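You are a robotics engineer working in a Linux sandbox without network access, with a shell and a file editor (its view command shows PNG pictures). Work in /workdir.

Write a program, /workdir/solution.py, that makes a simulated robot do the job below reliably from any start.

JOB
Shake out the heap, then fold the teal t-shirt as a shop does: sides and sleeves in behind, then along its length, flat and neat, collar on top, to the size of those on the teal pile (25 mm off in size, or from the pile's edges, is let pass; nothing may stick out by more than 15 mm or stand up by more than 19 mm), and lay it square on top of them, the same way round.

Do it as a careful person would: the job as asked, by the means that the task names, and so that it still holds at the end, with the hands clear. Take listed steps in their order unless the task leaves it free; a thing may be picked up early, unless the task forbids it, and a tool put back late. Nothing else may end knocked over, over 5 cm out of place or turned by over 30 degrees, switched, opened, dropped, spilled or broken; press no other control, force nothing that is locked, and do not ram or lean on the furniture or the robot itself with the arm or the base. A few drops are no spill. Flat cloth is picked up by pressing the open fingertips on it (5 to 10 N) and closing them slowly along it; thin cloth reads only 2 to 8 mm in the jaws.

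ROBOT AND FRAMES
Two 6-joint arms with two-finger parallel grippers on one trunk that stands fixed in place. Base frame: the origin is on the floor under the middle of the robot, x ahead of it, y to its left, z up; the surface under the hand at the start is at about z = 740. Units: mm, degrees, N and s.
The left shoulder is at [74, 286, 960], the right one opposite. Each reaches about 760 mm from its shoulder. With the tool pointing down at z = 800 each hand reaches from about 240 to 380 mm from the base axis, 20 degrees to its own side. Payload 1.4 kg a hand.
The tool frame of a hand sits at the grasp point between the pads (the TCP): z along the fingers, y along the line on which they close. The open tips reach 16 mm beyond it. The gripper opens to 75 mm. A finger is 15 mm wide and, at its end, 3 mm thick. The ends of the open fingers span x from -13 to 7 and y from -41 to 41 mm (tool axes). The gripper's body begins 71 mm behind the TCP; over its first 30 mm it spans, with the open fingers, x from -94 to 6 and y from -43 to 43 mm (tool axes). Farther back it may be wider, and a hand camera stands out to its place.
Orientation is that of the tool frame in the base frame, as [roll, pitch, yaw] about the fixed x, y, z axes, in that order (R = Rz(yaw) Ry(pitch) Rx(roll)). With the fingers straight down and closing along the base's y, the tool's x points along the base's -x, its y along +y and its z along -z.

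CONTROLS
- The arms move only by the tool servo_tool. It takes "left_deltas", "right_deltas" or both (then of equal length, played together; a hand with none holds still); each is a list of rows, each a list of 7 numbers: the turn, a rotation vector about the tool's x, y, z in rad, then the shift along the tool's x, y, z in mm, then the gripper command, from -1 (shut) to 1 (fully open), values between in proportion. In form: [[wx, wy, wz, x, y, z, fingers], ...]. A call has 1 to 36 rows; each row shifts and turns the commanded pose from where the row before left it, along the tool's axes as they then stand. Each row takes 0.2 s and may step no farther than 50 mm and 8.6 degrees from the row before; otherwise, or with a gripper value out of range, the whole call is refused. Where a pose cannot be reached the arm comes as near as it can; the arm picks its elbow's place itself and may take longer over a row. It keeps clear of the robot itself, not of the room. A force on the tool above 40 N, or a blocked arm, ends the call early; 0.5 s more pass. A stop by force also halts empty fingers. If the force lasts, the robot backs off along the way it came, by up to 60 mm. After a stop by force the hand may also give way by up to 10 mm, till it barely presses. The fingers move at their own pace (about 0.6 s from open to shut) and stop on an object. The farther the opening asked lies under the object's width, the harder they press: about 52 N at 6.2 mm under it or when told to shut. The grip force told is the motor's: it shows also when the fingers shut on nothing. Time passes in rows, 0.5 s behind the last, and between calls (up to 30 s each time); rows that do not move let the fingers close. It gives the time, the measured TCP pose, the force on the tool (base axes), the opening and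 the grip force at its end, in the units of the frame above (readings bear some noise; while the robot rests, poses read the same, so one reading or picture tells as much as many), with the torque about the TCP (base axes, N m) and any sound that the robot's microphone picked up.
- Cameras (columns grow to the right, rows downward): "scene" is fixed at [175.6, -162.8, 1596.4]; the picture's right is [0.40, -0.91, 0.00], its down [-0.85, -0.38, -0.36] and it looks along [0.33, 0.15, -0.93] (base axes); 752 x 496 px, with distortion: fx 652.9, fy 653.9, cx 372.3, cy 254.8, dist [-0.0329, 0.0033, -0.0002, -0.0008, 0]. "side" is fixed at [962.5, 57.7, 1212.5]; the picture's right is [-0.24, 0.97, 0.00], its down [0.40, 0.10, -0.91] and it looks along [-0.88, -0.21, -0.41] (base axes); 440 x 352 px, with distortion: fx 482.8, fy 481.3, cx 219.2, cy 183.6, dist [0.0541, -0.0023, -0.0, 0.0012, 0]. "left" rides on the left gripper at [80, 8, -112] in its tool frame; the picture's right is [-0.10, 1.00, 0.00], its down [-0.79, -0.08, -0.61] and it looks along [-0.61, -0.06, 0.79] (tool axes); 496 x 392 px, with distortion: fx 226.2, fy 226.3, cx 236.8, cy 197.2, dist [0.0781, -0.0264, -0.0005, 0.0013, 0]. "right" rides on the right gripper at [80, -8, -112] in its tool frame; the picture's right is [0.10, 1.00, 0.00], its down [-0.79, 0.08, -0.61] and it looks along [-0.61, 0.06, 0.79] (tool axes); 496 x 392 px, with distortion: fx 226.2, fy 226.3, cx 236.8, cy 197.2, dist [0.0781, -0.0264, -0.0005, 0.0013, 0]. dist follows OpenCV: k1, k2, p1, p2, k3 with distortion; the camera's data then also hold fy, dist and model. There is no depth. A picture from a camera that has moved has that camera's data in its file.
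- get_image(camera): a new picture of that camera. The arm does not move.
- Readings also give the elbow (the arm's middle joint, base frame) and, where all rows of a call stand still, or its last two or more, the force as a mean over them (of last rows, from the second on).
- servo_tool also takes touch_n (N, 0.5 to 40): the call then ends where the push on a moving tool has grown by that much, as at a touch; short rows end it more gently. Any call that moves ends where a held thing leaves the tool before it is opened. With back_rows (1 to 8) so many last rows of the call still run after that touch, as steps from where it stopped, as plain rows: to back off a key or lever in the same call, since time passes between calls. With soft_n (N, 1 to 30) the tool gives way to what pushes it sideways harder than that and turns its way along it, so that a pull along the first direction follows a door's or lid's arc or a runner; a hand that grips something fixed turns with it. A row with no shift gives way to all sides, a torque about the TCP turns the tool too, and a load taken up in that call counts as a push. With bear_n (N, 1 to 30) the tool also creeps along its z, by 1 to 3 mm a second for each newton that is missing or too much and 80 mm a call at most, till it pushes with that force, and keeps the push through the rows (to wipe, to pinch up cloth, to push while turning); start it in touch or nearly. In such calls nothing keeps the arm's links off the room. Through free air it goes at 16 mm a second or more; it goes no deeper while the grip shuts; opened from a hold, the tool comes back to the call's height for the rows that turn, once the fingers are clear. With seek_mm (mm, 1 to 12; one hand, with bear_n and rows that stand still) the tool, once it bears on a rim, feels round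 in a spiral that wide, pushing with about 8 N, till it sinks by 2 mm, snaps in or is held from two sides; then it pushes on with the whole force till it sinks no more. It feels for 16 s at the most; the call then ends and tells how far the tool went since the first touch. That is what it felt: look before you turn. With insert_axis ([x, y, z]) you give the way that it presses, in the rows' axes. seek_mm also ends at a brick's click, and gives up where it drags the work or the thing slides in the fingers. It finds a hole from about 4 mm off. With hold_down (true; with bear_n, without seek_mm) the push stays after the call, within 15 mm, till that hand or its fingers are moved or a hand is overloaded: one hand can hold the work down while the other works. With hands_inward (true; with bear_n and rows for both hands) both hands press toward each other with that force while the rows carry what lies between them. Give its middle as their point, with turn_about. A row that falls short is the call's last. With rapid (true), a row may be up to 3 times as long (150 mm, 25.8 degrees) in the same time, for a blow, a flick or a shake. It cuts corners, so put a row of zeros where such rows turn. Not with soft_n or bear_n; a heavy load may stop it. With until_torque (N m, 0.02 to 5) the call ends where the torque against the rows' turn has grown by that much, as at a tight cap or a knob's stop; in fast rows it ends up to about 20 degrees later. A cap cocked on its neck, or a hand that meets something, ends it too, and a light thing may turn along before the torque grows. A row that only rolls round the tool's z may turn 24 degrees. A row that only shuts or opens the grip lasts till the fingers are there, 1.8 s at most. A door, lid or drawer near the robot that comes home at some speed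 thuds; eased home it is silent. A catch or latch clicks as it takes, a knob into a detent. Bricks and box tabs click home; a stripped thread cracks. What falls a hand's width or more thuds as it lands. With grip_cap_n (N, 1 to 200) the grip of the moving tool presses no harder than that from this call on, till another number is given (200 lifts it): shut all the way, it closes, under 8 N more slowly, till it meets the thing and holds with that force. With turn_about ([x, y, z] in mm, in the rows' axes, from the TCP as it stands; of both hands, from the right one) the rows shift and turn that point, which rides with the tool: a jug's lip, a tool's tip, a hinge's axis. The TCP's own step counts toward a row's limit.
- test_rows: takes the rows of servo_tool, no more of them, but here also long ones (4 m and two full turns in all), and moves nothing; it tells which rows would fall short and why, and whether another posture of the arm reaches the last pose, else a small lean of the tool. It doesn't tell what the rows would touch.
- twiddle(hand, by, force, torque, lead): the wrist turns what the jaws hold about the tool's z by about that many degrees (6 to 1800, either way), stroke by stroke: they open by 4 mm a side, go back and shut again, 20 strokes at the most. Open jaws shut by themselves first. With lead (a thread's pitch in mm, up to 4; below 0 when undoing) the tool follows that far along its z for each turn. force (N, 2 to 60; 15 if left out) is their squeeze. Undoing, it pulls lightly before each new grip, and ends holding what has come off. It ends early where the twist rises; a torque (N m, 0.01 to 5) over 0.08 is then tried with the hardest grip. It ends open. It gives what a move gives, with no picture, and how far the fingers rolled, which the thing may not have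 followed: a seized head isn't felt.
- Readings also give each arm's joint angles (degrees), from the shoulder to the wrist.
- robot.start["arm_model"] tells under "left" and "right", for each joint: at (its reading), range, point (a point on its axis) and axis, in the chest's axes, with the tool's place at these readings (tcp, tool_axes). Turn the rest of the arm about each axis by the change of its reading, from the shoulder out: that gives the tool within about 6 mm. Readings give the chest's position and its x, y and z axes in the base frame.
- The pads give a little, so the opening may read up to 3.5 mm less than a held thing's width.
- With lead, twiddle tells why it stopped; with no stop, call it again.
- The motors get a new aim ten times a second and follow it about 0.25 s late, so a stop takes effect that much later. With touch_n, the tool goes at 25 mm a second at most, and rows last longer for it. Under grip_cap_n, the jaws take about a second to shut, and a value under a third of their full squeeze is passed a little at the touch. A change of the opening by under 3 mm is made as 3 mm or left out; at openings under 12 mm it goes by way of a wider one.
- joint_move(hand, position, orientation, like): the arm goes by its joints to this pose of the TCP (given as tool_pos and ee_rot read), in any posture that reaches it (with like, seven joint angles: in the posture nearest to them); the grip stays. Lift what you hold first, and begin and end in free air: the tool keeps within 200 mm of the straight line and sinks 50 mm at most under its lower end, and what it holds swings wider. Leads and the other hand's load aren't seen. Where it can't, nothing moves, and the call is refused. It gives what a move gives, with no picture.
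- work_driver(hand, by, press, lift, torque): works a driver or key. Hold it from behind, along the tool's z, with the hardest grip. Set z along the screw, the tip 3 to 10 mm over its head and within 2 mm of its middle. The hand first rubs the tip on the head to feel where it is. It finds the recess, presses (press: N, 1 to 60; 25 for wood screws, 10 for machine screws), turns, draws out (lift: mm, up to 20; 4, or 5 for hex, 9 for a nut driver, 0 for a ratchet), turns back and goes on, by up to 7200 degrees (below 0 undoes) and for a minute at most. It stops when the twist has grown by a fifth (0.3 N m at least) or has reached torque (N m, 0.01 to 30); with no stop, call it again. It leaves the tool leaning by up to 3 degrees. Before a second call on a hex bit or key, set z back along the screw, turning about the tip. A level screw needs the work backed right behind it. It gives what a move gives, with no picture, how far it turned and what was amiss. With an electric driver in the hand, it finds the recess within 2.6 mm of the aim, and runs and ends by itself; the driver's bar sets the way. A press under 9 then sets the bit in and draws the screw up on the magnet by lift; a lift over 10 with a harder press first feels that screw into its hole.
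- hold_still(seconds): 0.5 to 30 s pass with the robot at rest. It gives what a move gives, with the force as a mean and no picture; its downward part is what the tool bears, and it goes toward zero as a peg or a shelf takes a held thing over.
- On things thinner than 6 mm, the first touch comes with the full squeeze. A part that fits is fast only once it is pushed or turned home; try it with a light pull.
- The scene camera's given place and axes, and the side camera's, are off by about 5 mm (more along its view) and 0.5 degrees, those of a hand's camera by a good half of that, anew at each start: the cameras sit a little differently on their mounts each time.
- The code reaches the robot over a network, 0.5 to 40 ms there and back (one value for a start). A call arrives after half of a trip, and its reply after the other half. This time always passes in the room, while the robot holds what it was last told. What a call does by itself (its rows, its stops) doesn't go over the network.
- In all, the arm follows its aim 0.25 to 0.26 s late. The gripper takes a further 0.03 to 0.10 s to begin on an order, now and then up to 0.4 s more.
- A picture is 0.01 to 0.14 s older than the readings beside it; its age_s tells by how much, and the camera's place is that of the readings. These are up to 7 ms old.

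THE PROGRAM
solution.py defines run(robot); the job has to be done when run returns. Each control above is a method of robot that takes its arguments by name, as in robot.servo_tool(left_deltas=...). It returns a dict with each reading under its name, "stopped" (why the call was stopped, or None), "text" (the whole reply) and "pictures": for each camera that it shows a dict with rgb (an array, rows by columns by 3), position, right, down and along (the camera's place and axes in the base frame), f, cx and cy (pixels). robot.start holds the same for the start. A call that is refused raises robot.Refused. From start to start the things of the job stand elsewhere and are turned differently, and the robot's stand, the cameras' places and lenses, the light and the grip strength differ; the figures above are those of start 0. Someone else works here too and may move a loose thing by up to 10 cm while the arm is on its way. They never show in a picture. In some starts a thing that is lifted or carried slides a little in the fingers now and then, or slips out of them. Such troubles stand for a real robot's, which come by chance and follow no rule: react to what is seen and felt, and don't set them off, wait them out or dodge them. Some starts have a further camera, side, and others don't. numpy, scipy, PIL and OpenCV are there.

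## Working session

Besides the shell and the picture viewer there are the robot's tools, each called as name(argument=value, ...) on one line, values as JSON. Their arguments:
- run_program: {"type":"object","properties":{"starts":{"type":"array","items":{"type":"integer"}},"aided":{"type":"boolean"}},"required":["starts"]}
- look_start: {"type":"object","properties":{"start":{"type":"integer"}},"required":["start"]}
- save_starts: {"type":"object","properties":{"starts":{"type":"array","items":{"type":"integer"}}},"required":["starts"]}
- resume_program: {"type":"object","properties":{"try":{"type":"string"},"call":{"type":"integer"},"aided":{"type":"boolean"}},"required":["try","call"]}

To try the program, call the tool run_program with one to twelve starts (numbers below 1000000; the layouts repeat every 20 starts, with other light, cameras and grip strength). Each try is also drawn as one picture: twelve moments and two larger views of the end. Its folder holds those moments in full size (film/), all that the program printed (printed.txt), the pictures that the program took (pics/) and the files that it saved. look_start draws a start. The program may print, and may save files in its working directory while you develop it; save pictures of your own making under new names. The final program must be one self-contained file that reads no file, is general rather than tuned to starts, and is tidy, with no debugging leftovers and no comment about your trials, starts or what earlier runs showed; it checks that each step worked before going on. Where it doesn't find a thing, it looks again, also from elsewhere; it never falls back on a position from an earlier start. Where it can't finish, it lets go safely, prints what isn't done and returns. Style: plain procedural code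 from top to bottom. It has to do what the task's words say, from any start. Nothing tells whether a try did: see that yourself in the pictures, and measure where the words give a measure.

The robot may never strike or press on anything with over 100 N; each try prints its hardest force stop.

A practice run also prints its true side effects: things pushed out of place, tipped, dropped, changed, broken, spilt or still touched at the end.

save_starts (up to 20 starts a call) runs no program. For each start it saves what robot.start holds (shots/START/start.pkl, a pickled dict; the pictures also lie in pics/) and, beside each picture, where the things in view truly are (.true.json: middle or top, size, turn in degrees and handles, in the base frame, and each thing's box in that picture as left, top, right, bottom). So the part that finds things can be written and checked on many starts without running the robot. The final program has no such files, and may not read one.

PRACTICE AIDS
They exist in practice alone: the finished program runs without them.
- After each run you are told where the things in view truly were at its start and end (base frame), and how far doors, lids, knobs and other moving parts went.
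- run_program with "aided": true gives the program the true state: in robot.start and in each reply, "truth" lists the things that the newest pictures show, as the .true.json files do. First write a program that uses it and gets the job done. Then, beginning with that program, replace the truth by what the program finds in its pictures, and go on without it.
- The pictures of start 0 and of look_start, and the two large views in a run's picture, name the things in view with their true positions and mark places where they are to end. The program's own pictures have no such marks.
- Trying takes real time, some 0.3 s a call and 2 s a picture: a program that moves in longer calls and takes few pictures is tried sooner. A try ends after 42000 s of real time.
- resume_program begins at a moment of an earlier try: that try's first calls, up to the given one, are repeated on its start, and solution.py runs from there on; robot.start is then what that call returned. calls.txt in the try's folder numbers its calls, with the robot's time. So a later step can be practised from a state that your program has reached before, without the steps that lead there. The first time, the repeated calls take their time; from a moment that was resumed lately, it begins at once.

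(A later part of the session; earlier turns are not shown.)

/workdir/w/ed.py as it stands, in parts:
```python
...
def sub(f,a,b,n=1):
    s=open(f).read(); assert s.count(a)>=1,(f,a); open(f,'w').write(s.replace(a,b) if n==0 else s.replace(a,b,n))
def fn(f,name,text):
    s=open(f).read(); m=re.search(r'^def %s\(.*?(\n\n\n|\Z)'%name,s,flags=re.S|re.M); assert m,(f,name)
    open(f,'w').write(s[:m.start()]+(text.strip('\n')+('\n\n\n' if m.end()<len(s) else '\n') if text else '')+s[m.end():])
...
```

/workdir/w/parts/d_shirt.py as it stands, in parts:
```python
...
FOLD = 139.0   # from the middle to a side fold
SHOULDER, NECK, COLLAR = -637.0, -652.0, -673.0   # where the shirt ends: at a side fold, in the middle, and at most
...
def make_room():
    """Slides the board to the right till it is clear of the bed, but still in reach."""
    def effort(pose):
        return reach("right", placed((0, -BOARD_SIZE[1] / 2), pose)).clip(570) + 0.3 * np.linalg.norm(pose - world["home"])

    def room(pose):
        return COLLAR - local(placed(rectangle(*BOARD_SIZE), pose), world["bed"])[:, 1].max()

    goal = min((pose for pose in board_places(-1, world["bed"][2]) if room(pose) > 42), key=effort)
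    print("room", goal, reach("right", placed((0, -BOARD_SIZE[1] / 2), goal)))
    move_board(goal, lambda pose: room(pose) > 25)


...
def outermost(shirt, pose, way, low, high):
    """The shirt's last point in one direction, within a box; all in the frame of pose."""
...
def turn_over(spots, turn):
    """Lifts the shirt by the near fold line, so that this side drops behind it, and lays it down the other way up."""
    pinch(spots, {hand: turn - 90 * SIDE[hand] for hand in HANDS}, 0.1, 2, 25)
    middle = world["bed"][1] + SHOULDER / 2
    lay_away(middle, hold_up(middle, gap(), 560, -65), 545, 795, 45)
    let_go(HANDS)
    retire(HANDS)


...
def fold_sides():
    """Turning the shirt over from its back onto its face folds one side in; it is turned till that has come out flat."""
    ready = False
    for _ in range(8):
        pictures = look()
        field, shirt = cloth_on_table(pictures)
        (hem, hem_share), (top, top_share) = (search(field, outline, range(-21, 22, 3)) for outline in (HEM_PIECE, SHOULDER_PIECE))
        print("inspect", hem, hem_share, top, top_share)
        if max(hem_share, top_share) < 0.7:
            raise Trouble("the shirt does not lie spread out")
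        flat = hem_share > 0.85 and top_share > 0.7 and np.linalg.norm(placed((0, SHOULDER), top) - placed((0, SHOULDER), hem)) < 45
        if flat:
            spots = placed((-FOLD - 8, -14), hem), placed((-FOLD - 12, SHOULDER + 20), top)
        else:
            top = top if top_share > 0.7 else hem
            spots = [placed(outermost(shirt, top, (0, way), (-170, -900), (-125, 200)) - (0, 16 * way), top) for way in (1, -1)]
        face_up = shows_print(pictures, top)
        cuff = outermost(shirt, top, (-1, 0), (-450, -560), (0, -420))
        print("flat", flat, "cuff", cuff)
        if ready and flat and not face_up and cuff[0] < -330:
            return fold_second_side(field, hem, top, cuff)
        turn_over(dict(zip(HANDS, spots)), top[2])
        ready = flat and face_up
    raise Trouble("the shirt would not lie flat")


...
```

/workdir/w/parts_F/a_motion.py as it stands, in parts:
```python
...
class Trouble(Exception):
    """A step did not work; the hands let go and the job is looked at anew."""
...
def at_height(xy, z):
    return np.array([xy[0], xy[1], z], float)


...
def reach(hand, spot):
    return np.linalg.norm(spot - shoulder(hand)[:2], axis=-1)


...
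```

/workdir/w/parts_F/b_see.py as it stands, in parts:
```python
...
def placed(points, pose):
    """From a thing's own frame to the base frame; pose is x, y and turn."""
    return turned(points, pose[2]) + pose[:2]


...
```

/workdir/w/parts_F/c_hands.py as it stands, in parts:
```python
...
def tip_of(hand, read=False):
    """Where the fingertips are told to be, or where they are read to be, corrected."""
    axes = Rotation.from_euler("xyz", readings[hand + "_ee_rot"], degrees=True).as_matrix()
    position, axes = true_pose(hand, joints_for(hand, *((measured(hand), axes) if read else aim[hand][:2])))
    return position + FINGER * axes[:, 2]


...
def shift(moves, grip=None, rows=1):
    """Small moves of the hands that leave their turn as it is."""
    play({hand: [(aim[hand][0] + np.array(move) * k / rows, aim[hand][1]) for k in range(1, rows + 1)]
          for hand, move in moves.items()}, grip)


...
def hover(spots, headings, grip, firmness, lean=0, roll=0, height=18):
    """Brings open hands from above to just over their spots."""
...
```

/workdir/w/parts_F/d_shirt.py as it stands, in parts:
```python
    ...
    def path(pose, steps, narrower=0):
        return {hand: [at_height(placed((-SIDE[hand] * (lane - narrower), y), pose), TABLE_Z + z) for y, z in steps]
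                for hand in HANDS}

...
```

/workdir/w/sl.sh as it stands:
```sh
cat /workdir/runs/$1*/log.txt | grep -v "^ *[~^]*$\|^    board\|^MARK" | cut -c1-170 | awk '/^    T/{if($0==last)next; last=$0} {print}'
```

View /workdir/w/o.png

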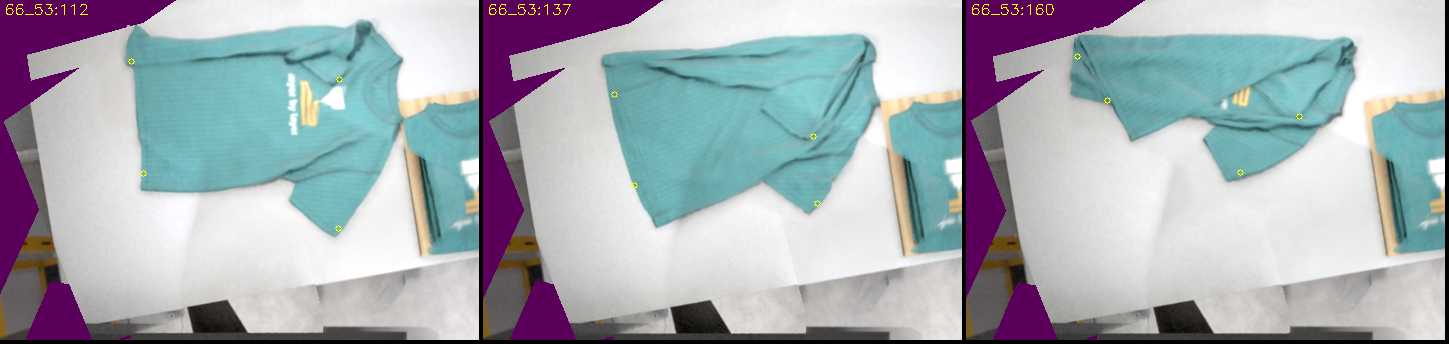

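```bash
cd /workdir; sh w/sl.sh 064_start25 | head -50; echo; sh w/sl.sh 066_start53 | awk '/^#10[0-9]|^#1[12][0-9]/{p=1} /^#138/{p=0} p' | head -90
```

```text
#92 2r 122.7s 9R  |l 469,169,1037 e-2,0,4 F-2,-0,-1 w0.0 |r 351,-113,1102 e-1,2,3 F1,1,2 w0.0
#95 3r 126.3s 15R  |l 369,89,1202 e-1,-1,-3 F0,0,-1 w0.0 |r 444,-516,1093 e-0,4,5 F-0,0,1 w0.0
#98 3r 128.7s 8R  |l 335,259,1111 e1,-3,-1 F2,-1,2 w0.0 |r 337,-303,1115 e0,-3,4 F-1,0,-1 w0.0
LOOK 98
    T [[740, 242, 750], [453, 251, 742], [353, -290, 741], [719, -274, 750]] neck [706, -408, 742] open 0.79 top 772.0
inspect [684.2 244.5  -1. ] 1.0 [662.5 242.5   3.4] 1.0
print 0.27586206896551724
#99 3r 131.3s 7R  |l 541,230,838 e2,-3,9 F0,1,1 w41.6 |r 551,-388,829 e2,-2,10 F-3,1,1 w40.9
#100 1r 132.2s 2  |l 543,229,786 e4,-4,9 F-0,-1,1 w41.6 |r 551,-387,777 e1,-1,10 F1,0,1 w40.9
#101 19r 133.9s 3  |l 542,231,765 e6,-4,24 F-0,-1,8 w40.9 |r 552,-386,758 e4,-0,27 F-3,0,7 w40.9
#102 71r 139.4s 1  |l 545,230,765 e10,-5,24 F-1,-0,10 w4.6 |r 558,-385,758 e9,1,27 F-2,1,6 w2.9
#103 36r 142.3s 11R  |l 424,243,1330 e-4,-4,-4 F-1,1,-6 w4.2 |r 446,-352,1294 e1,7,-6 F-0,-0,-3 w2.7
    T [[448, 268, 909], [435, 266, 1234], [441, -288, 1091], [483, -266, 806]] neck [453, -384, 1157] open 0.14 top 1305.0
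#104 9r 143.1s 1  |l 429,260,1327 e0,-8,-7 F1,-2,1 w4.2 |r 444,-369,1296 e-1,9,-5 F-2,2,-5 w2.7
#105 8r 143.9s 1  |l 430,270,1328 e1,-16,-7 F2,-3,3 w4.4 |r 444,-377,1296 e-1,18,-5 F-2,4,-5 w2.7
lay 795 45 648.2201821749576
lay 280 545 648.2201821749576
#106 20r 145.5s 5  |l 253,254,1300 e4,-10,-8 F2,-2,-1 w4.4 |r 277,-378,1285 e3,6,-1 F0,3,1 w2.7
    T [[247, 250, 892], [262, 259, 1206], [253, -286, 1098], [279, -277, 805]] neck [276, -405, 1151] open 0.13 top 1298.0
#108 69r 150.0s 19  |l 772,268,818 e2,-5,3 F-8,1,2 w4.2 |r 785,-379,783 e-2,7,-1 F-4,1,1 w2.7
    T [[466, 259, 742], [761, 262, 746], [651, -280, 749], [373, -255, 741]] neck [702, -407, 742] open 0.72 top 790.0
#110 12r 151.2s 1  |l 773,270,823 e3,-4,8 F-2,1,1 w44.6 |r 786,-384,786 e-1,2,2 F-2,1,0 w45.2
#111 4r 152.9s 4  |l 770,273,962 e2,-0,-7 F5,-2,0 w44.6 |r 788,-384,930 e1,2,-8 F6,-0,-0 w45.2
#112 3r 155.5s 10R  |l 335,260,1114 e1,-2,3 F2,-0,2 w44.6 |r 344,-301,1120 e7,-1,9 F-1,-1,-1 w45.2
    T [[469, 258, 742], [767, 255, 747], [650, -280, 749], [373, -255, 741]] neck [702, -407, 742] open 0.79 top 771.0
#113 2r 157.9s 9R  |l 469,166,1038 e-2,-3,4 F-2,-0,-0 w0.0 |r 352,-115,1101 e1,0,1 F-1,-2,-2 w0.0
#116 3r 161.6s 15R  |l 370,88,1202 e0,-2,-3 F1,-1,1 w0.0 |r 441,-520,1093 e-4,1,6 F-2,1,-1 w0.0
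#119 2r 163.9s 8R  |l 337,260,1113 e3,-2,2 F1,-0,2 w0.0 |r 339,-300,1114 e2,-0,3 F2,1,2 w0.0
LOOK 119
inspect [685.1 259.3   1.1] 1.0 [695.5 242.3   0.7] 1.0
print 0.0
sleeve [786.  201.8  -9.6] 0.6818181818181818 strip [706.1 262.8  -0.1] [ 167. -100.] [ 152. -500.]
#120 2r 166.4s 7R  |l 458,227,837 e4,-4,9 F1,1,2 w40.9 |r 357,-224,826 e2,0,5 F0,1,1 w40.9
#121 3r 167.4s 2  |l 457,227,786 e3,-4,10 F-0,-0,1 w40.9 |r 357,-224,774 e2,1,5 F1,1,1 w40.9
#122 11r 168.5s 3  |l 460,230,762 e8,-4,17 F-2,0,6 w40.9 |r 358,-226,757 e4,-0,15 F-1,1,10 w40.9
#123 14r 169.7s 1  |l 468,229,763 e16,-5,19 F-0,-0,9 w2.3 |r 368,-225,757 e14,0,15 F-1,-0,9 w1.7
#124 52r 174.5s 20R  |l 619,229,788 e-1,-3,8 F-1,1,-0 w2.1 |r 713,-234,772 e-2,2,10 F0,-1,0 w1.7
    T [[602, 241, 763], [723, 263, 747], [622, -273, 745], [697, -218, 766]] neck [675, -397, 742] open 0.54 top 784.0
#126 12r 175.7s 1  |l 620,229,787 e1,-3,6 F-0,1,1 w44.5 |r 716,-234,774 e1,2,11 F1,0,-0 w45.2
#130 15r 177.0s 3R  |l 659,228,792 e1,-1,9 F-5,2,1 w44.5 |r 738,-235,774 e-0,1,1 F-5,-1,1 w45.2
#133 9r 177.9s 1  |l 659,228,792 e1,-1,9 F-2,0,0 w44.5 |r 738,-235,774 e-0,0,1 F-2,-1,0 w45.2
#134 22r 180.5s 10R  |l 657,242,951 e-1,-4,-13 F-2,-0,-2 w44.5 |r 740,-233,932 e1,3,-6 F1,1,-1 w45.2
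#135 2r 182.6s 8R  |l 338,258,1116 e4,-3,4 F1,1,3 w44.5 |r 337,-295,1116 e-0,5,5 F2,-1,3 w45.2
    T [[622, 244, 749], [724, 263, 747], [622, -273, 745], [694, -207, 767]] neck [676, -397, 742] open 0.54 top 774.0
#136 2r 184.4s 6R  |r 593,-320,827 e4,3,9 F3,-1,1 w30.2
#137 4r 185.3s 2  |r 592,-321,775 e3,2,9 F-3,1,2 w30.2
#138 12r 186.2s 2  |r 592,-322,760 e3,-0,18 F-4,1,2 w30.2
#139 85r 192.3s 27  |r 315,109,762 e6,-1,19 F0,-2,6 w30.0
#140 11r 193.3s 2  |r 314,110,762 e10,-1,19 F2,0,7 w30.0
#141 10r 194.2s 2  |r 316,109,767 e1,-1,4 F-1,-0,0 w30.2

#101 58r 142.8s 20R  |l 804,282,831 e-5,-12,-3 F1,-1,0 w2.9 |r 803,-322,852 e-4,11,-2 F-6,2,0 w2.9
    T [[812, 279, 833], [518, 240, 742], [381, -248, 752], [752, -254, 753]] neck [730, -394, 746] open 0.69 top 848.0
#103 18r 144.6s 1  |l 807,291,834 e-2,-4,1 F-2,-1,0 w44.5 |r 808,-333,862 e1,-0,9 F-1,-0,1 w44.7
#104 1r 145.7s 3  |l 808,291,925 e-2,-3,-8 F-2,0,0 w44.5 |r 805,-333,944 e-0,-1,-8 F5,-0,0 w44.7
#105 3r 148.3s 10R  |l 337,260,1118 e2,-2,6 F2,0,1 w44.5 |r 336,-298,1119 e-1,2,7 F2,-1,2 w44.7
    T [[798, 270, 745], [518, 241, 742], [381, -248, 752], [753, -249, 752]] neck [730, -392, 744] open 0.75 top 787.0
#106 4r 150.7s 9R  |l 467,167,1038 e-3,-2,4 F-1,0,0 w0.0 |r 349,-116,1105 e-3,-1,5 F0,0,1 w0.0
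#109 4r 154.3s 15R  |l 372,89,1199 e2,-1,-6 F0,-0,0 w0.0 |r 443,-521,1091 e-1,-1,4 F-2,1,-2 w0.0
#112 2r 156.9s 8R  |l 334,260,1111 e-1,-1,-1 F1,0,1 w0.0 |r 336,-302,1112 e-1,-2,1 F-1,1,-1 w0.0
LOOK 112
inspect [696.8 258.7   4. ] 0.8135593220338984 [710.  259.1   2. ] 0.6666666666666666
print 0.27899686520376177
flat False cuff [-366.2 -471.6]
#113 3r 159.5s 7R  |l 553,231,827 e3,0,8 F-1,-0,1 w41.4 |r 607,-400,842 e-3,-8,16 F2,-1,1 w41.2
#114 1r 160.4s 2  |l 553,232,774 e4,1,7 F1,-1,1 w41.4 |r 609,-398,787 e-2,-7,12 F-0,-1,0 w41.2
#115 9r 161.6s 3  |l 553,229,757 e7,-1,26 F1,1,9 w41.4 |r 620,-388,767 e8,-1,32 F-4,0,4 w41.1
#116 65r 167.1s 1  |l 556,226,757 e10,-4,26 F-1,0,6 w2.5 |r 620,-388,761 e8,-1,26 F2,-1,7 w0.4
#117 15r 168.3s 3  |r 611,-386,782 e-0,1,0 F-1,1,-1 w40.9
    T [[798, 270, 745], [537, 238, 742], [391, -262, 752], [753, -249, 752]] neck [727, -390, 742] open 0.74 top 787.0
#118 16r 169.4s 3  |r 619,-389,761 e8,1,36 F-6,3,7 w40.8
    T [[798, 270, 745], [537, 238, 742], [391, -262, 752], [753, -249, 752]] neck [728, -390, 742] open 0.74 top 787.0
#119 77r 175.0s 1  |r 624,-390,760 e13,1,35 F-3,2,7 w3.4
#120 32r 178.0s 12R  |l 448,272,1306 e1,-1,-1 F-1,1,-4 w2.5 |r 437,-334,1307 e3,-1,-2 F-2,1,-3 w3.3
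    T [[456, 223, 942], [447, 263, 1184], [418, -254, 1046], [486, -253, 851]] neck [443, -343, 1204] open 0.18 top 1306.0
#121 11r 179.2s 1  |l 452,294,1305 e5,-4,-2 F0,-2,1 w2.5 |r 437,-356,1304 e3,2,-5 F2,0,3 w3.3
#122 6r 180.0s 1  |l 452,307,1302 e4,-14,-5 F-0,-3,-2 w2.5 |r 436,-369,1307 e1,11,-3 F1,3,2 w3.3
#123 5r 180.7s 1  |l 453,313,1302 e5,-19,-5 F-0,-5,-3 w2.5 |r 435,-376,1307 e0,16,-3 F-1,4,-3 w3.3
lay 795 45 688.1551716202437
lay 270 545 688.1551716202437
#124 13r 182.3s 5  |l 273,303,1290 e6,-16,-5 F1,0,-4 w2.5 |r 261,-366,1286 e5,10,-3 F-0,1,1 w3.4
    T [[245, 213, 937], [257, 276, 1170], [222, -235, 1060], [307, -247, 848]] neck [274, -380, 1183] open 0.18 top 1288.0
#126 40r 187.1s 20  |l 781,303,787 e-5,-17,-1 F-7,-1,2 w2.5 |r 783,-372,799 e-3,11,-0 F-7,2,2 w3.3
    T [[486, 219, 742], [712, 276, 745], [612, -228, 769], [443, -237, 741]] neck [759, -375, 742] open 0.66 top 791.0
#128 10r 188.3s 1  |l 783,314,793 e-3,-6,4 F-1,-1,0 w44.9 |r 785,-381,804 e-1,1,5 F1,-0,0 w44.5
#129 4r 189.7s 4  |l 786,316,930 e-2,-3,-12 F4,-0,-1 w44.9 |r 781,-384,946 e-3,-2,-8 F5,-0,-1 w44.5
#130 3r 192.3s 10R  |l 334,260,1110 e0,-2,-2 F1,1,2 w44.9 |r 339,-304,1115 e2,-4,4 F2,-1,2 w44.5
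#131 3r 194.6s 9R  |l 468,168,1035 e-2,-1,2 F-2,0,-0 w0.0 |r 349,-114,1103 e-2,1,3 F-0,0,1 w0.0
#134 4r 198.3s 15R  |l 371,85,1199 e2,-5,-6 F1,0,0 w0.0 |r 441,-522,1092 e-3,-2,5 F-3,0,-1 w0.0
#137 2r 200.8s 8R  |l 334,257,1114 e0,-4,3 F-1,0,-1 w0.0 |r 334,-305,1115 e-3,-5,4 F1,-1,2 w0.0
LOOK 137
    T [[488, 219, 742], [715, 271, 745], [610, -228, 768], [443, -237, 741]] neck [759, -374, 742] open 0.69 top 777.0
inspect [594.8 263.8  22.7] 0.8305084745762712 [790.5 277.6  -1.4] 0.8222222222222222
print 0.0
flat False cuff [-356.5 -504.3]
```

```bash
cd /workdir; python3 w/lk.py -s1 3 '64_25:98' '64_25:119' '64_25:135' '66_40:>90' '65_32:>130'; ls runs/064_start25/*.pkl runs/065_start32/*.pkl; cat w/lk.py
```

```text
runs/064_start25/look_098.pkl
runs/064_start25/look_119.pkl
runs/064_start25/look_150.pkl
runs/064_start25/look_165.pkl
runs/064_start25/look_191.pkl
runs/064_start25/look_222.pkl
runs/064_start25/look_234.pkl
runs/064_start25/look_246.pkl
runs/064_start25/look_258.pkl
runs/064_start25/look_265.pkl
runs/064_start25/look_304.pkl
runs/064_start25/look_316.pkl
runs/064_start25/look_328.pkl
runs/065_start32/cal.pkl
runs/065_start32/look_009.pkl
runs/065_start32/look_034.pkl
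runs/065_start32/look_041.pkl
runs/065_start32/look_054.pkl
runs/065_start32/look_062.pkl
runs/065_start32/look_081.pkl
runs/065_start32/look_104.pkl
runs/065_start32/look_137.pkl
runs/065_start32/look_157.pkl
runs/065_start32/look_188.pkl
runs/065_start32/look_203.pkl
runs/065_start32/look_229.pkl
"""lk.py cols run_start:n ... : maps of looks"""
from vl import *
import os; os.system("rm -f /workdir/w/o.png")
args=sys.argv[1:]; S=1; box=(100,950,-600,600)
if args[0].startswith('-s'): S=int(args.pop(0)[2:])
if args[0].startswith('-b'): box=eval(args.pop(0)[2:])
cols=int(args.pop(0)); ims=[]
for a in args:
    r,ns=a.split(':'); r,s=r.split('_'); d=glob.glob(f'/workdir/runs/{int(r):03d}_start{s}')[0]
    fs=[f'{d}/look_{int(n):03d}.pkl' for n in ns.split(',')] if ns[0]!='>' else [f for f in sorted(glob.glob(d+'/look_*')) if int(f[-7:-4])>int(ns[1:])]
    for f in fs:
        P,t=load(f); m=colour(P,745,S,1.3); truthdots(m,t,S); m=crop(m,*box,S).copy(); cv2.putText(m,f'{r}_{s}:{f[-7:-4]}',(4,14),0,.5,(255,255,0)); ims.append(m)
save('o.png',[ims[i:i+cols] for i in range(0,len(ims),cols)])Traceback (most recent call last):
  File "/workdir/w/lk.py", line 12, in <module>
    P,t=load(f); m=colour(P,745,S,1.3); truthdots(m,t,S); m=crop(m,*box,S).copy(); cv2.putText(m,f'{r}_{s}:{f[-7:-4]}',(4,14),0,.5,(255,255,0)); ims.append(m)
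        ~~~~^^^
  File "/workdir/w/vl.py", line 6, in load
    P,w,e,t=pickle.load(open(path,'rb')); world.update(w); errors.update(e)
                        ~~~~^^^^^^^^^^^
FileNotFoundError: [Errno 2] No such file or directory: '/workdir/runs/064_start25/look_135.pkl'
```

```bash
cd /workdir; python3 w/lk.py -s1 3 '64_25:98,119,150,191,234,258' '66_40:>90' '65_32:137,157,188'; sh w/sl.sh 064_start25 | awk '/^#141/{p=1} p' | grep -v '^#' | head -120
```

```text
    T [[747, 230, 749], [818, 153, 747], [365, 74, 745], [429, 8, 767]] neck [245, 17, 742] open 0.49 top 793.0
LOOK 150
chest [897.   27.5 -88.3] 0.8823529411764706
lane 130.0 {'left': -647.0, 'right': -649.5}
    T [[750, 229, 749], [819, 151, 747], [492, 85, 795], [491, 29, 767]] neck [597, 35, 771] open 0.32 top 816.0
    T [[751, 229, 749], [820, 151, 747], [502, 86, 795], [494, 29, 769]] neck [599, 37, 757] open 0.32 top 801.0
    T [[605, 236, 749], [660, 147, 747], [327, 126, 793], [314, 70, 768]] neck [418, 68, 760] open 0.32 top 799.0
    T [[605, 236, 749], [660, 147, 747], [324, 125, 794], [313, 69, 767]] neck [421, 69, 754] open 0.32 top 799.0
PEEK 165
hem [639.6 198.  -66.3] 0.6623376623376623 -59.97048358943388 [700.7  71.5 -87.1]
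    T [[603, 237, 749], [659, 148, 747], [446, 160, 767], [410, 89, 761]] neck [557, 164, 795] open 0.29 top 816.0
    T [[608, 238, 750], [662, 154, 747], [450, 161, 762], [412, 91, 761]] neck [557, 165, 772] open 0.29 top 791.0
    T [[480, 91, 749], [523, 8, 749], [316, 25, 767], [274, -41, 761]] neck [427, 24, 765] open 0.27 top 791.0
    T [[480, 91, 749], [523, 5, 747], [316, 25, 767], [273, -41, 761]] neck [429, 26, 764] open 0.28 top 791.0
    T [[493, 107, 749], [539, 16, 746], [468, 114, 767], [410, 55, 757]] neck [586, 119, 757] open 0.3 top 781.0
    T [[493, 106, 749], [539, 15, 747], [467, 113, 767], [410, 55, 757]] neck [590, 124, 742] open 0.31 top 781.0
LOOK 191
packet [263.4 -49.6  27.4] (384.83089936516546, 275.5) [305.8 390.8]
grips {'left': array([ 35. , 106.5, 742.4]), 'right': array([  35.2, -108.6,  745.3])}
    T [[512, 80, 749], [532, -20, 747], [491, 92, 768], [422, 49, 758]] neck [608, 74, 742] open 0.29 top 784.0
    T [[850, 82, 749], [868, -18, 747], [829, 95, 767], [758, 55, 758]] neck [945, 72, 742] open 0.28 top 789.0
    T [[852, 83, 749], [868, -18, 747], [831, 95, 768], [759, 57, 758]] neck [946, 72, 742] open 0.3 top 781.0
LOOK 222
packet [595.7  -2.7  11.8] (357.63396362758033, 277.0) [307.2 369.8]
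board [ 369.2 -599.7   -0.8] goal [385.  -50.6  11.8]
LOOK 234
board [ 369.6 -388.5    3.3] goal [385.  -50.6  11.8]
LOOK 246
board [ 376.  -173.8    6.2] goal [385.  -50.6  11.8]
LOOK 258
LOOK 265
packet [601.   -2.3  12. ] (356.5050199488493, 277.5) [306.5 373.5]
grips {'left': array([ 36.2, 107.7, 744.3]), 'right': array([  37.5, -113.1,  746.8])}
    T [[829, 65, 749], [839, -36, 746], [808, 80, 767], [734, 46, 758]] neck [925, 48, 742] open 0.29 top 836.0
    T [[615, -7, 748], [614, -106, 748], [598, 13, 785], [540, -14, 806]] neck [701, -30, 742] open 0.28 top 836.0
    T [[471, -37, 796], [466, -134, 793], [435, -18, 812], [371, -44, 806]] neck [556, -58, 789] open 0.29 top 842.0
    T [[471, -37, 796], [466, -134, 793], [435, -18, 812], [371, -44, 806]] neck [556, -58, 789] open 0.3 top 829.0
board [382.3 -57.    7.3] goal [ 342.4 -550.3  -11.7]
LOOK 304
    T [[451, -260, 796], [443, -357, 793], [416, -239, 812], [351, -264, 806]] neck [536, -283, 789] open 0.3 top 829.0
board [ 361.2 -276.2    5.5] goal [ 342.4 -550.3  -11.7]
LOOK 316
    T [[413, -489, 796], [387, -582, 793], [383, -461, 812], [314, -473, 806]] neck [492, -527, 789] open 0.3 top 829.0
board [ 321.1 -489.6   -5.4] goal [ 342.4 -550.3  -11.7]
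LOOK 328
    T [[429, -553, 796], [400, -645, 793], [400, -524, 812], [331, -534, 806]] neck [507, -594, 789] open 0.3 top 829.0
```

View /workdir/w/o.png

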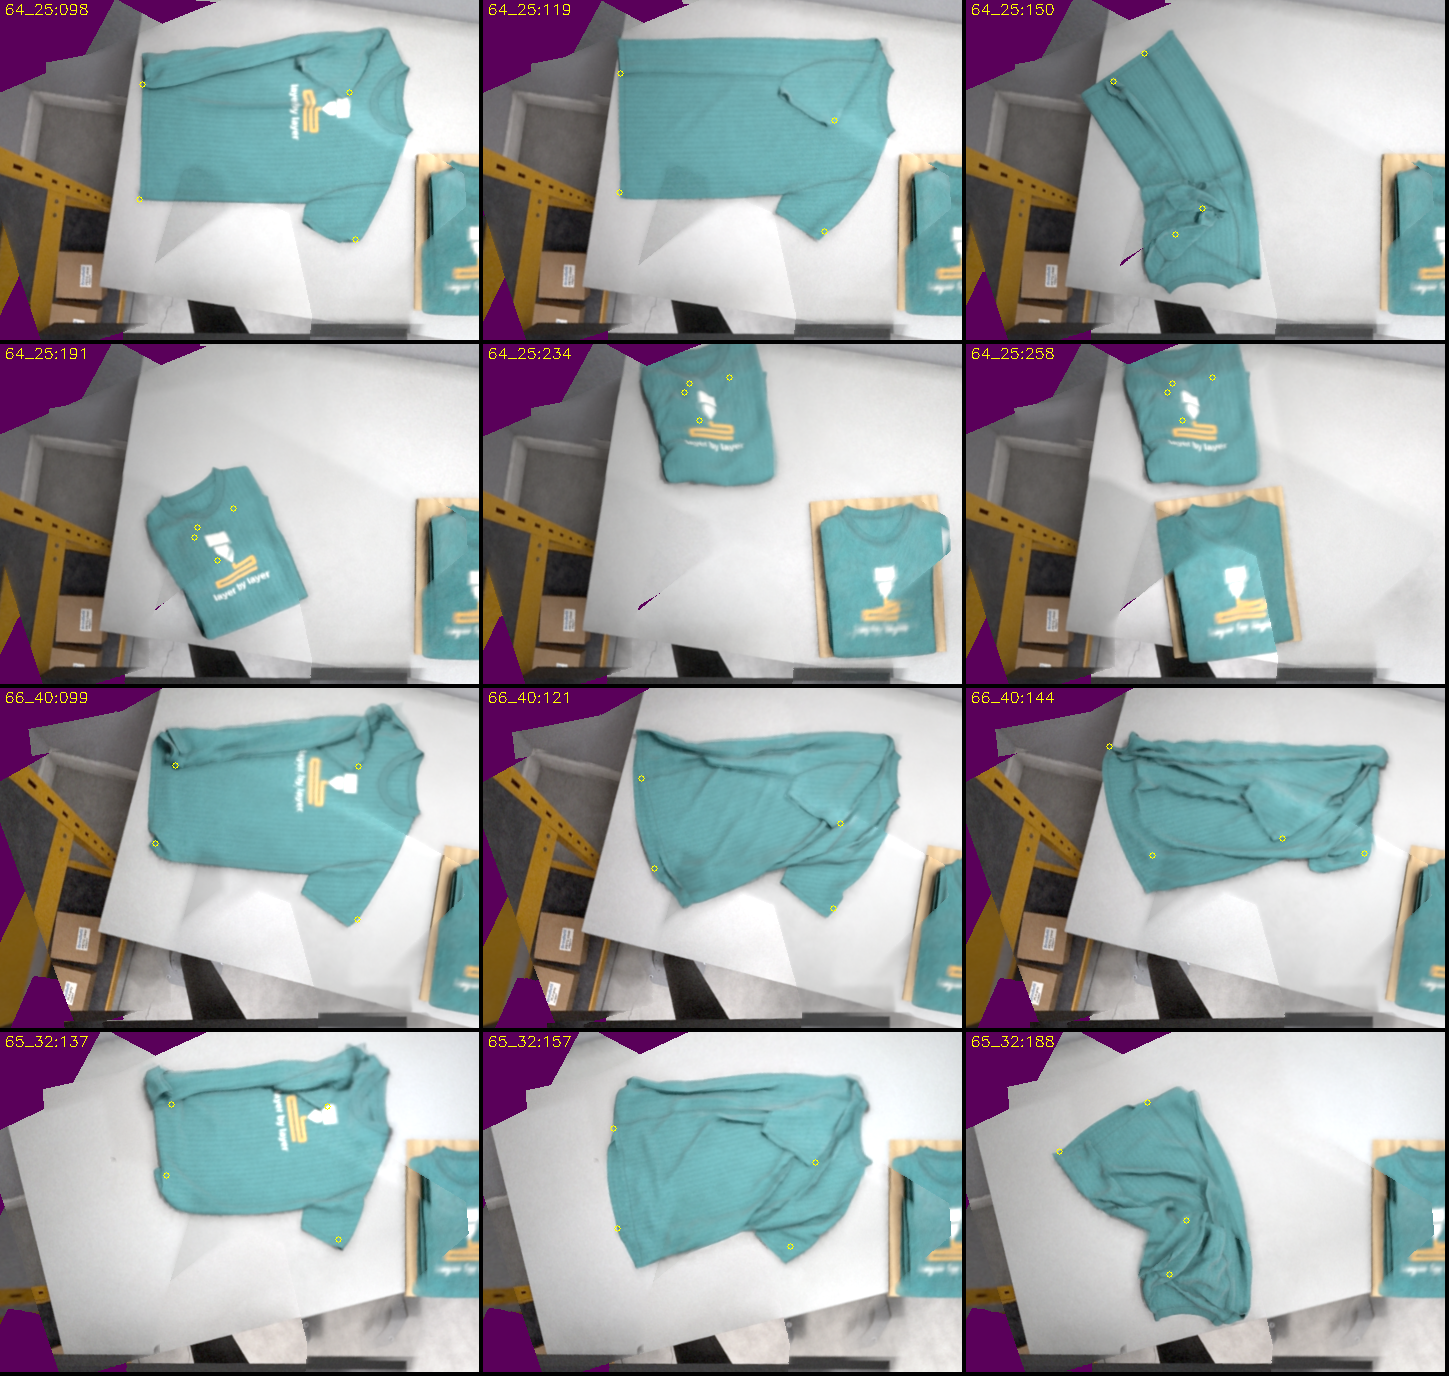

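```bash
cd /workdir/w; cat hm.py; cat vl.py; time python3 hm.py 64_25:119 64_25:150 64_25:191
```

```text
"""hm.py run_start:n,... : height maps"""
from vl import *
def heights(P,base=740,top=66,res=1.25):
    f=chart(P,'teal',base+15); 
    if base<760: f=np.where(inside(MAP_XY,world['board'],BOARD_SIZE,-25),0,f)
    l,n=ndimage.label(f>.5); m=l==1+np.bincount(l.ravel())[1:].argmax(); pts=MAP_XY[m]; lo,hi=pts.min(0)-15,pts.max(0)+15
    G=np.moveaxis(np.mgrid[lo[0]:hi[0]:res,lo[1]:hi[1]:res],0,-1); mask=on_map(m,G)>.5
    for p in P:
        g=np.log(p['rgb'][...,1:].astype(np.float32).mean(2)+8); p['g']=g
    zs=np.arange(0,top,1.5); C=[]
    B=lambda a,s:cv2.GaussianBlur(a,(0,0),s)
    for z in zs:
        V=[]
        for p in P:
            v=in_picture(p,'g',G,base+z); ok=np.isfinite(v); w=(ok&(np.nan_to_num(in_picture(p,'teal',G,base+z))>.8)).astype(np.float32); w=cv2.erode(w,np.ones((3,3))); v=np.nan_to_num(v)*w
            v=(B(v,.8)/(B(w,.8)+1e-6)-B(v,5)/(B(w,5)+1e-6))*w; V.append((v/np.sqrt(B(v*v,4)+2e-5),w))
        s=sum(B(a*b,4) for i,(a,_) in enumerate(V) for b,_ in V[:i]); w=sum(B(a*b,4) for i,(_,a) in enumerate(V) for _,b in V[:i])
        C.append(1-s/(w+.3))
    C=np.array(C).transpose(1,2,0); C[~mask]=np.minimum(zs/30,1)*.3; T=0
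    pen=np.minimum(.03*np.abs(np.subtract.outer(zs,zs)/1.5)**2+.12*(1-np.eye(len(zs))),5).astype(np.float32)*3
    for k in range(4):
        A=np.rot90(C,k).copy()
        for i in range(1,len(A)): m_=(A[i-1][:,None,:]+pen).min(2); A[i]+=m_-m_.min(1,keepdims=True)
        T=T+np.rot90(A,-k)
    H=ndimage.median_filter(zs[T.argmin(2)],7); return G,H*mask,mask
def show(G,H,mask,label):
    im=cv2.applyColorMap((H/60*255).clip(0,255).astype(np.uint8),cv2.COLORMAP_TURBO); im[~mask]=0; im=cv2.resize(im[::-1,::-1],None,fx=1.5,fy=1.5); h=H[::-1,::-1]
    for i in range(20,h.shape[0],24):
        for j in range(20,h.shape[1],24):
            if h[i,j]: cv2.putText(im,'%d'%h[i,j],(int(j*1.5)-7,int(i*1.5)+4),0,.35,(0,0,0))
    cv2.putText(im,label,(4,12),0,.45,(255,255,255)); return im
if __name__=='__main__':
    ims=[]; base=740
    for a in sys.argv[1:]:
        if a.isdigit(): base=int(a); continue
        r,ns=a.split(':'); r,s=r.split('_')
        for n in ns.split(','):
            P,t=load(f'/workdir/runs/{int(r):03d}_start{s}/look_{int(n):03d}.pkl'); G,H,m=heights(P,base)
            ims.append(show(G,H,m,f"{r}_{s}:{n} true {t['teal t-shirt']['top_z']-base:.0f} med {np.median(H[m]):.0f} p99 {np.percentile(H[m],99):.0f}"))
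    h=max(i.shape[0] for i in ims); cv2.imwrite('/workdir/w/o3.png',np.hstack([np.pad(i,((0,h-i.shape[0]),(0,4),(0,0))) for i in ims]))
import sys,pickle; sys.path.insert(0,'/workdir/w'); sys.path.insert(0,'/workdir/w/parts')
import numpy as np, cv2, glob, importlib, os
for f in sorted(glob.glob('/workdir/w/parts/?_*.py')): exec('from %s import *'%os.path.basename(f)[:-3])
np.set_printoptions(precision=1,suppress=True,linewidth=200,legacy='1.25')
def load(path):
    P,w,e,t=pickle.load(open(path,'rb')); world.update(w); errors.update(e)
    return [prepare(p,p['camera'],p['joints']) for p in P],t
def px(p,s=1): # map image: x up, y left
    c=(np.asarray(p,float)[...,:2]-MAP_ORIGIN)/CELL
    return np.stack([(MAP_XY.shape[1]-1-c[...,1])*s,(MAP_XY.shape[0]-1-c[...,0])*s],-1)
def img(field,s=1):
    f=np.asarray(field,np.float32)
    if f.ndim==2: f=np.dstack([f]*3)
    bad=np.isnan(f).any(2); a=(np.nan_to_num(f).clip(0,1)*255).astype(np.uint8); a[bad]=(90,0,90)
    a=np.ascontiguousarray(a[::-1,::-1]); return cv2.resize(a,None,fx=s,fy=s,interpolation=cv2.INTER_CUBIC) if s!=1 else a
def colour(P,z=743,s=1,gain=1.5): return img(chart(P,'colour',z).clip(0,9)**0.7*gain*0.7,s)
def line(a,pts,c=(255,0,0),s=1,closed=False): cv2.polylines(a,[(px(pts,s)*8+(s-1)*4).round().astype(np.int32)],closed,c,1,cv2.LINE_AA,3)
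def dot(a,p,c=(255,0,0),s=1,r=3): cv2.circle(a,tuple((px(p,s)+(s-1)/2).round().astype(int)),r,c,1)
def crop(a,x0,x1,y0,y1,s=1):
    (u0,v0),(u1,v1)=px([(x1,y1),(x0,y0)],s).astype(int); return a[max(v0,0):v1,max(u0,0):u1]
def truthdots(a,t,s=1):
    sh=t.get('teal t-shirt')
    if sh and 'own_corners' in sh:
        for p in sh['own_corners']: dot(a,p,(255,255,0),s)
def save(name,rows):
    if isinstance(rows,np.ndarray): rows=[[rows]]
    R=[np.hstack([np.pad(a,((0,max(b.shape[0] for b in r)-a.shape[0]),(0,4),(0,0))) for a in r]) for r in rows]
    W=max(r.shape[1] for r in R); A=np.vstack([np.pad(r,((0,4),(0,W-r.shape[1]),(0,0))) for r in R])
    cv2.imwrite('/workdir/w/'+name,A[...,::-1])
real	0m25.742s
user	0m24.077s
sys	0m2.549s
```

View /workdir/w/o3.png

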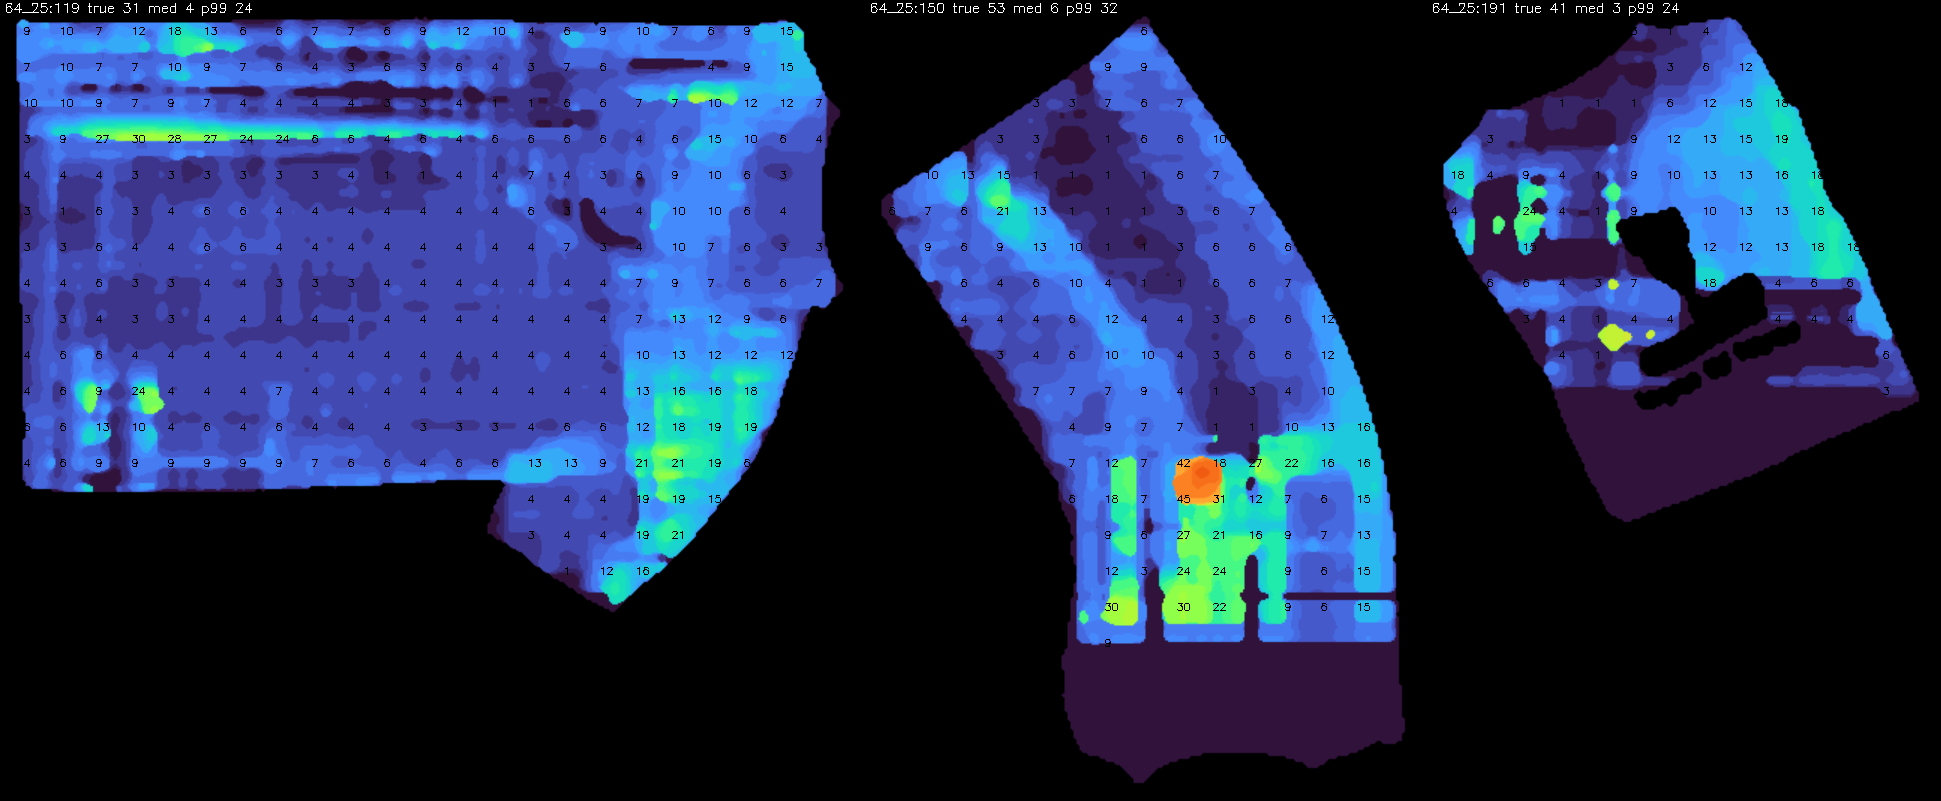

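```bash
cd /workdir; cp -r w/parts w/parts_G; cat w/ed.py; cat > /tmp/e.py <<'EOF'
import sys; sys.path.insert(0,'/workdir/w')
from ed import *
fn(C,'pinch','''def press(spots, force=8):
    """Lowers the fingertips onto their spots till they bear on the table with about this force."""
    unloaded = {hand: readings[hand + "_contact_force"][2] for hand in spots}
    give = {hand: reach(hand, spot) ** 2 / 86000 for hand, spot in spots.items()}   # mm for each newton
    shift({hand: at_height(0.7 * (spot - tip_of(hand, read=True)[:2]).clip(-10, 10),
                           TABLE_Z - 4 - 0.65 * force * give[hand] - tip_of(hand)[2]) for hand, spot in spots.items()}, rows=3)
    excess = {hand: np.clip(readings[hand + "_contact_force"][2] - unloaded[hand] - force, -4, 6) for hand in spots}
    if max(map(abs, excess.values())) > 2:
        shift({hand: excess[hand] * give[hand] * UP for hand in spots})


def pinch(spots, headings, opening=0.4, firmness=1.0, lean=0, thick=()):
    """Presses the open fingertips on the cloth and shuts them along it, across the heading.

    The hands named in thick have to pick up both of the shirt's layers."""
    hover(spots, headings, opening, firmness, lean)
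    for wider in (0.2, 0.4, 0.4):
        press(spots)
        shift({hand: (0, 0, 0) for hand in spots}, grip=-1)
        holding.update(hand for hand in spots if readings[hand + "_grip_width"] > (2.7 if hand in thick else 1))
        spots = {hand: spot for hand, spot in spots.items() if hand not in holding}
        if not spots:
            return
        shift({hand: (0, 0, 0) for hand in spots}, grip=min(opening + wider, 1))
        shift({hand: (0, 0, TABLE_Z + 25 - tip_of(hand)[2]) for hand in spots}, rows=3)
    raise Trouble("the fingers did not pick up the cloth")
''')
sub(D,'''pinch(spots, {hand: turn - 90 * SIDE[hand] for hand in HANDS}, 0.1, 2, 25)''','''pinch(spots, {hand: turn - 90 * SIDE[hand] for hand in HANDS}, 0.5, 2, 15, ["left"])''')
sub(D,'''        flat = hem_share > 0.85 and top_share > 0.7 and np.linalg.norm(placed((0, SHOULDER), top) - placed((0, SHOULDER), hem)) < 45
        if flat:
            spots = placed((-FOLD - 8, -14), hem), placed((-FOLD - 12, SHOULDER + 20), top)
        else:
            top = top if top_share > 0.7 else hem
            spots = [placed(outermost(shirt, top, (0, way), (-170, -900), (-125, 200)) - (0, 16 * way), top) for way in (1, -1)]
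''','''        flat = min(hem_share, top_share) > 0.6 and np.linalg.norm(placed((0, SHOULDER), top) - placed((0, SHOULDER), hem)) < 90
        if not flat:
            raise Trouble("the shirt does not lie flat")
        edge = outermost(shirt, hem, (0, 1), (-FOLD - 40, -100), (-FOLD - 25, 50))[1]
        spots = placed((-FOLD - 8, edge - 26), hem), placed((-FOLD - 12, SHOULDER + 24), top)
''')
sub(D,'''        if max(hem_share, top_share) < 0.7:
            raise Trouble("the shirt does not lie spread out")
''','')
sub(D,"room(pose) > 42","room(pose) > 55")
sub(D,"room(pose) > 25","room(pose) > 35")
EOF
python3 /tmp/e.py; cat /tmp/t.py; cat w/ft.py; python3 w/ft.py 064_start25/st/135 "$(cat /tmp/t.py)" 2>&1 | tail -30
```

```text
import re
def sub(f,a,b,n=1):
    s=open(f).read(); assert s.count(a)>=1,(f,a); open(f,'w').write(s.replace(a,b) if n==0 else s.replace(a,b,n))
def fn(f,name,text):
    s=open(f).read(); m=re.search(r'^def %s\(.*?(\n\n\n|\Z)'%name,s,flags=re.S|re.M); assert m,(f,name)
    open(f,'w').write(s[:m.start()]+(text.strip('\n')+('\n\n\n' if m.end()<len(s) else '\n') if text else '')+s[m.end():])
A,B,C,D=['/workdir/w/parts/'+n+'.py' for n in('a_motion','b_see','c_hands','d_shirt')]
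d.devrun.keep=lambda *a:0; d.devrun.snap=lambda *a:0
seq=[pics("063_start25/look_117"),pics("064_start25/look_098"),pics("064_start25/look_119"),None,pics("064_start25/look_150"),pics("058_start25/look_185"),pics("064_start25/look_265")]
d.look=lambda *a:seq.pop(0)
d.take_picture=lambda c:pics("057_start25/look_159")[0]
holding.update(HANDS); spread_out()
fold_sides(); swing_round(); fold_length(); push_away(); stack()
devrun.take_picture=lambda *a:0; devrun.keep=lambda *a:0; devrun.scan((430,10)); devrun.scan(world['board'][:2]+(30,0),base=787); print(r.t)
"""ft.py state 'code': run code on the fake robot"""
import sys,pickle,types; sys.path[:0]=['/workdir/w','/workdir/w/parts']
import fake, devrun
from d_shirt import *
import d_shirt as d
def setup(st):
    global r
    S=pickle.load(open(f'/workdir/runs/{st}.pkl','rb')); world.update(S['world']); errors.update(S['errors'])
    r=fake.Fake(); devrun.setall('robot',r); readings.update(r.start); devrun.MODS[2].devrun=d.devrun=types.SimpleNamespace(snap=lambda *a:print({h:(tip_of(h),joints_for(h,*aim[h][:2])) for h in HANDS}))
    for h in HANDS: aim[h]=[None,None,1.0]; adopt_measured(h)
def pics(f):
    P,W,E,T=pickle.load(open(f'/workdir/runs/{f}.pkl','rb')); return [prepare(p,p['camera'],p['joints']) for p in P]
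if __name__=='__main__': setup(sys.argv[1]); exec(sys.argv[2])
side 638.8372784551741
side 638.8372784551743
lay 820 100 638.8372784551743
lay 280 620 638.8372784551743
inspect [699.4 267.7   2.9] 0.6610169491525424 [677.8 256.9   0.8] 0.9333333333333333
print 0.0
flat True cuff [-340.  -480.8]
Traceback (most recent call last):
  File "/workdir/w/ft.py", line 13, in <module>
    if __name__=='__main__': setup(sys.argv[1]); exec(sys.argv[2])
                                                 ~~~~^^^^^^^^^^^^^
  File "<string>", line 6, in <module>
  File "/workdir/w/parts/d_shirt.py", line 294, in fold_sides
    turn_over(dict(zip(HANDS, spots)), top[2])
    ~~~~~~~~~^^^^^^^^^^^^^^^^^^^^^^^^^^^^^^^^^
  File "/workdir/w/parts/d_shirt.py", line 246, in turn_over
    pinch(spots, {hand: turn - 90 * SIDE[hand] for hand in HANDS}, 0.5, 2, 15, ["left"])
    ~~~~~^^^^^^^^^^^^^^^^^^^^^^^^^^^^^^^^^^^^^^^^^^^^^^^^^^^^^^^^^^^^^^^^^^^^^^^^^^^^^^^
  File "/workdir/w/parts/c_hands.py", line 156, in pinch
    raise Trouble("the fingers did not pick up the cloth")
a_motion.Trouble: the fingers did not pick up the cloth
```

```bash
cd /workdir; sed -i 's/0.5, 2, 15, \["left"\]/0.5, 2, 25, ["left"]/' w/parts/d_shirt.py; cat w/fake.py
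```

```text
"""a robot that just follows, to catch errors in the code"""
import sys,pickle,os; sys.path.insert(0,'/workdir/w'); sys.path.insert(0,'/workdir/w/parts')
from a_motion import *
import a_motion as c
class Fake:
    class Refused(Exception): pass
    def __init__(s,length=640):
        s.p={h:list(pose_for(h,REST[h]))+[1.] for h in HANDS}; s.t=0; s.start=s.rd(); s.L=length
    def rd(s):
        r={'stopped':None,'text':'','time_s':round(s.t,1)}
        P={h:s.p[h][0].copy() for h in HANDS}
        if len(holding)==2:
            d=P['left']-P['right']; n=np.linalg.norm(d)
            if n>s.L: P['left']-=d/n*(n-s.L)/2; P['right']+=d/n*(n-s.L)/2
        for h in HANDS:
            r[h+'_tool_pos']=P[h]; r[h+'_ee_rot']=Rotation.from_matrix(s.p[h][1]).as_euler('xyz',degrees=True); r[h+'_grip_width']=max(2.5,37.5*(s.p[h][2]+1)); r[h+'_contact_force']=[0,0,0]
        return r
    def servo_tool(s,rapid=False,**k):
        for h in HANDS:
            for row in k.get(h+'_deltas',[]):
                assert np.linalg.norm(row[3:6])<(150 if rapid else 50) and np.degrees(np.linalg.norm(row[:3]))<(25.8 if rapid else 8.6),row
                p,A,g=s.p[h]; s.p[h]=[p+A@row[3:6],A@Rotation.from_rotvec(row[:3]).as_matrix(),row[6]]
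                q=joints_for(h,*s.p[h][:2]); assert np.linalg.norm(pose_for(h,q)[0]-s.p[h][0])<.5 and (q>JOINT_LOW-4).all() and (q<JOINT_HIGH+4).all(),(h,q)
        s.t+=.5+.2*len(k.get('left_deltas') or k.get('right_deltas')); return s.rd()
```

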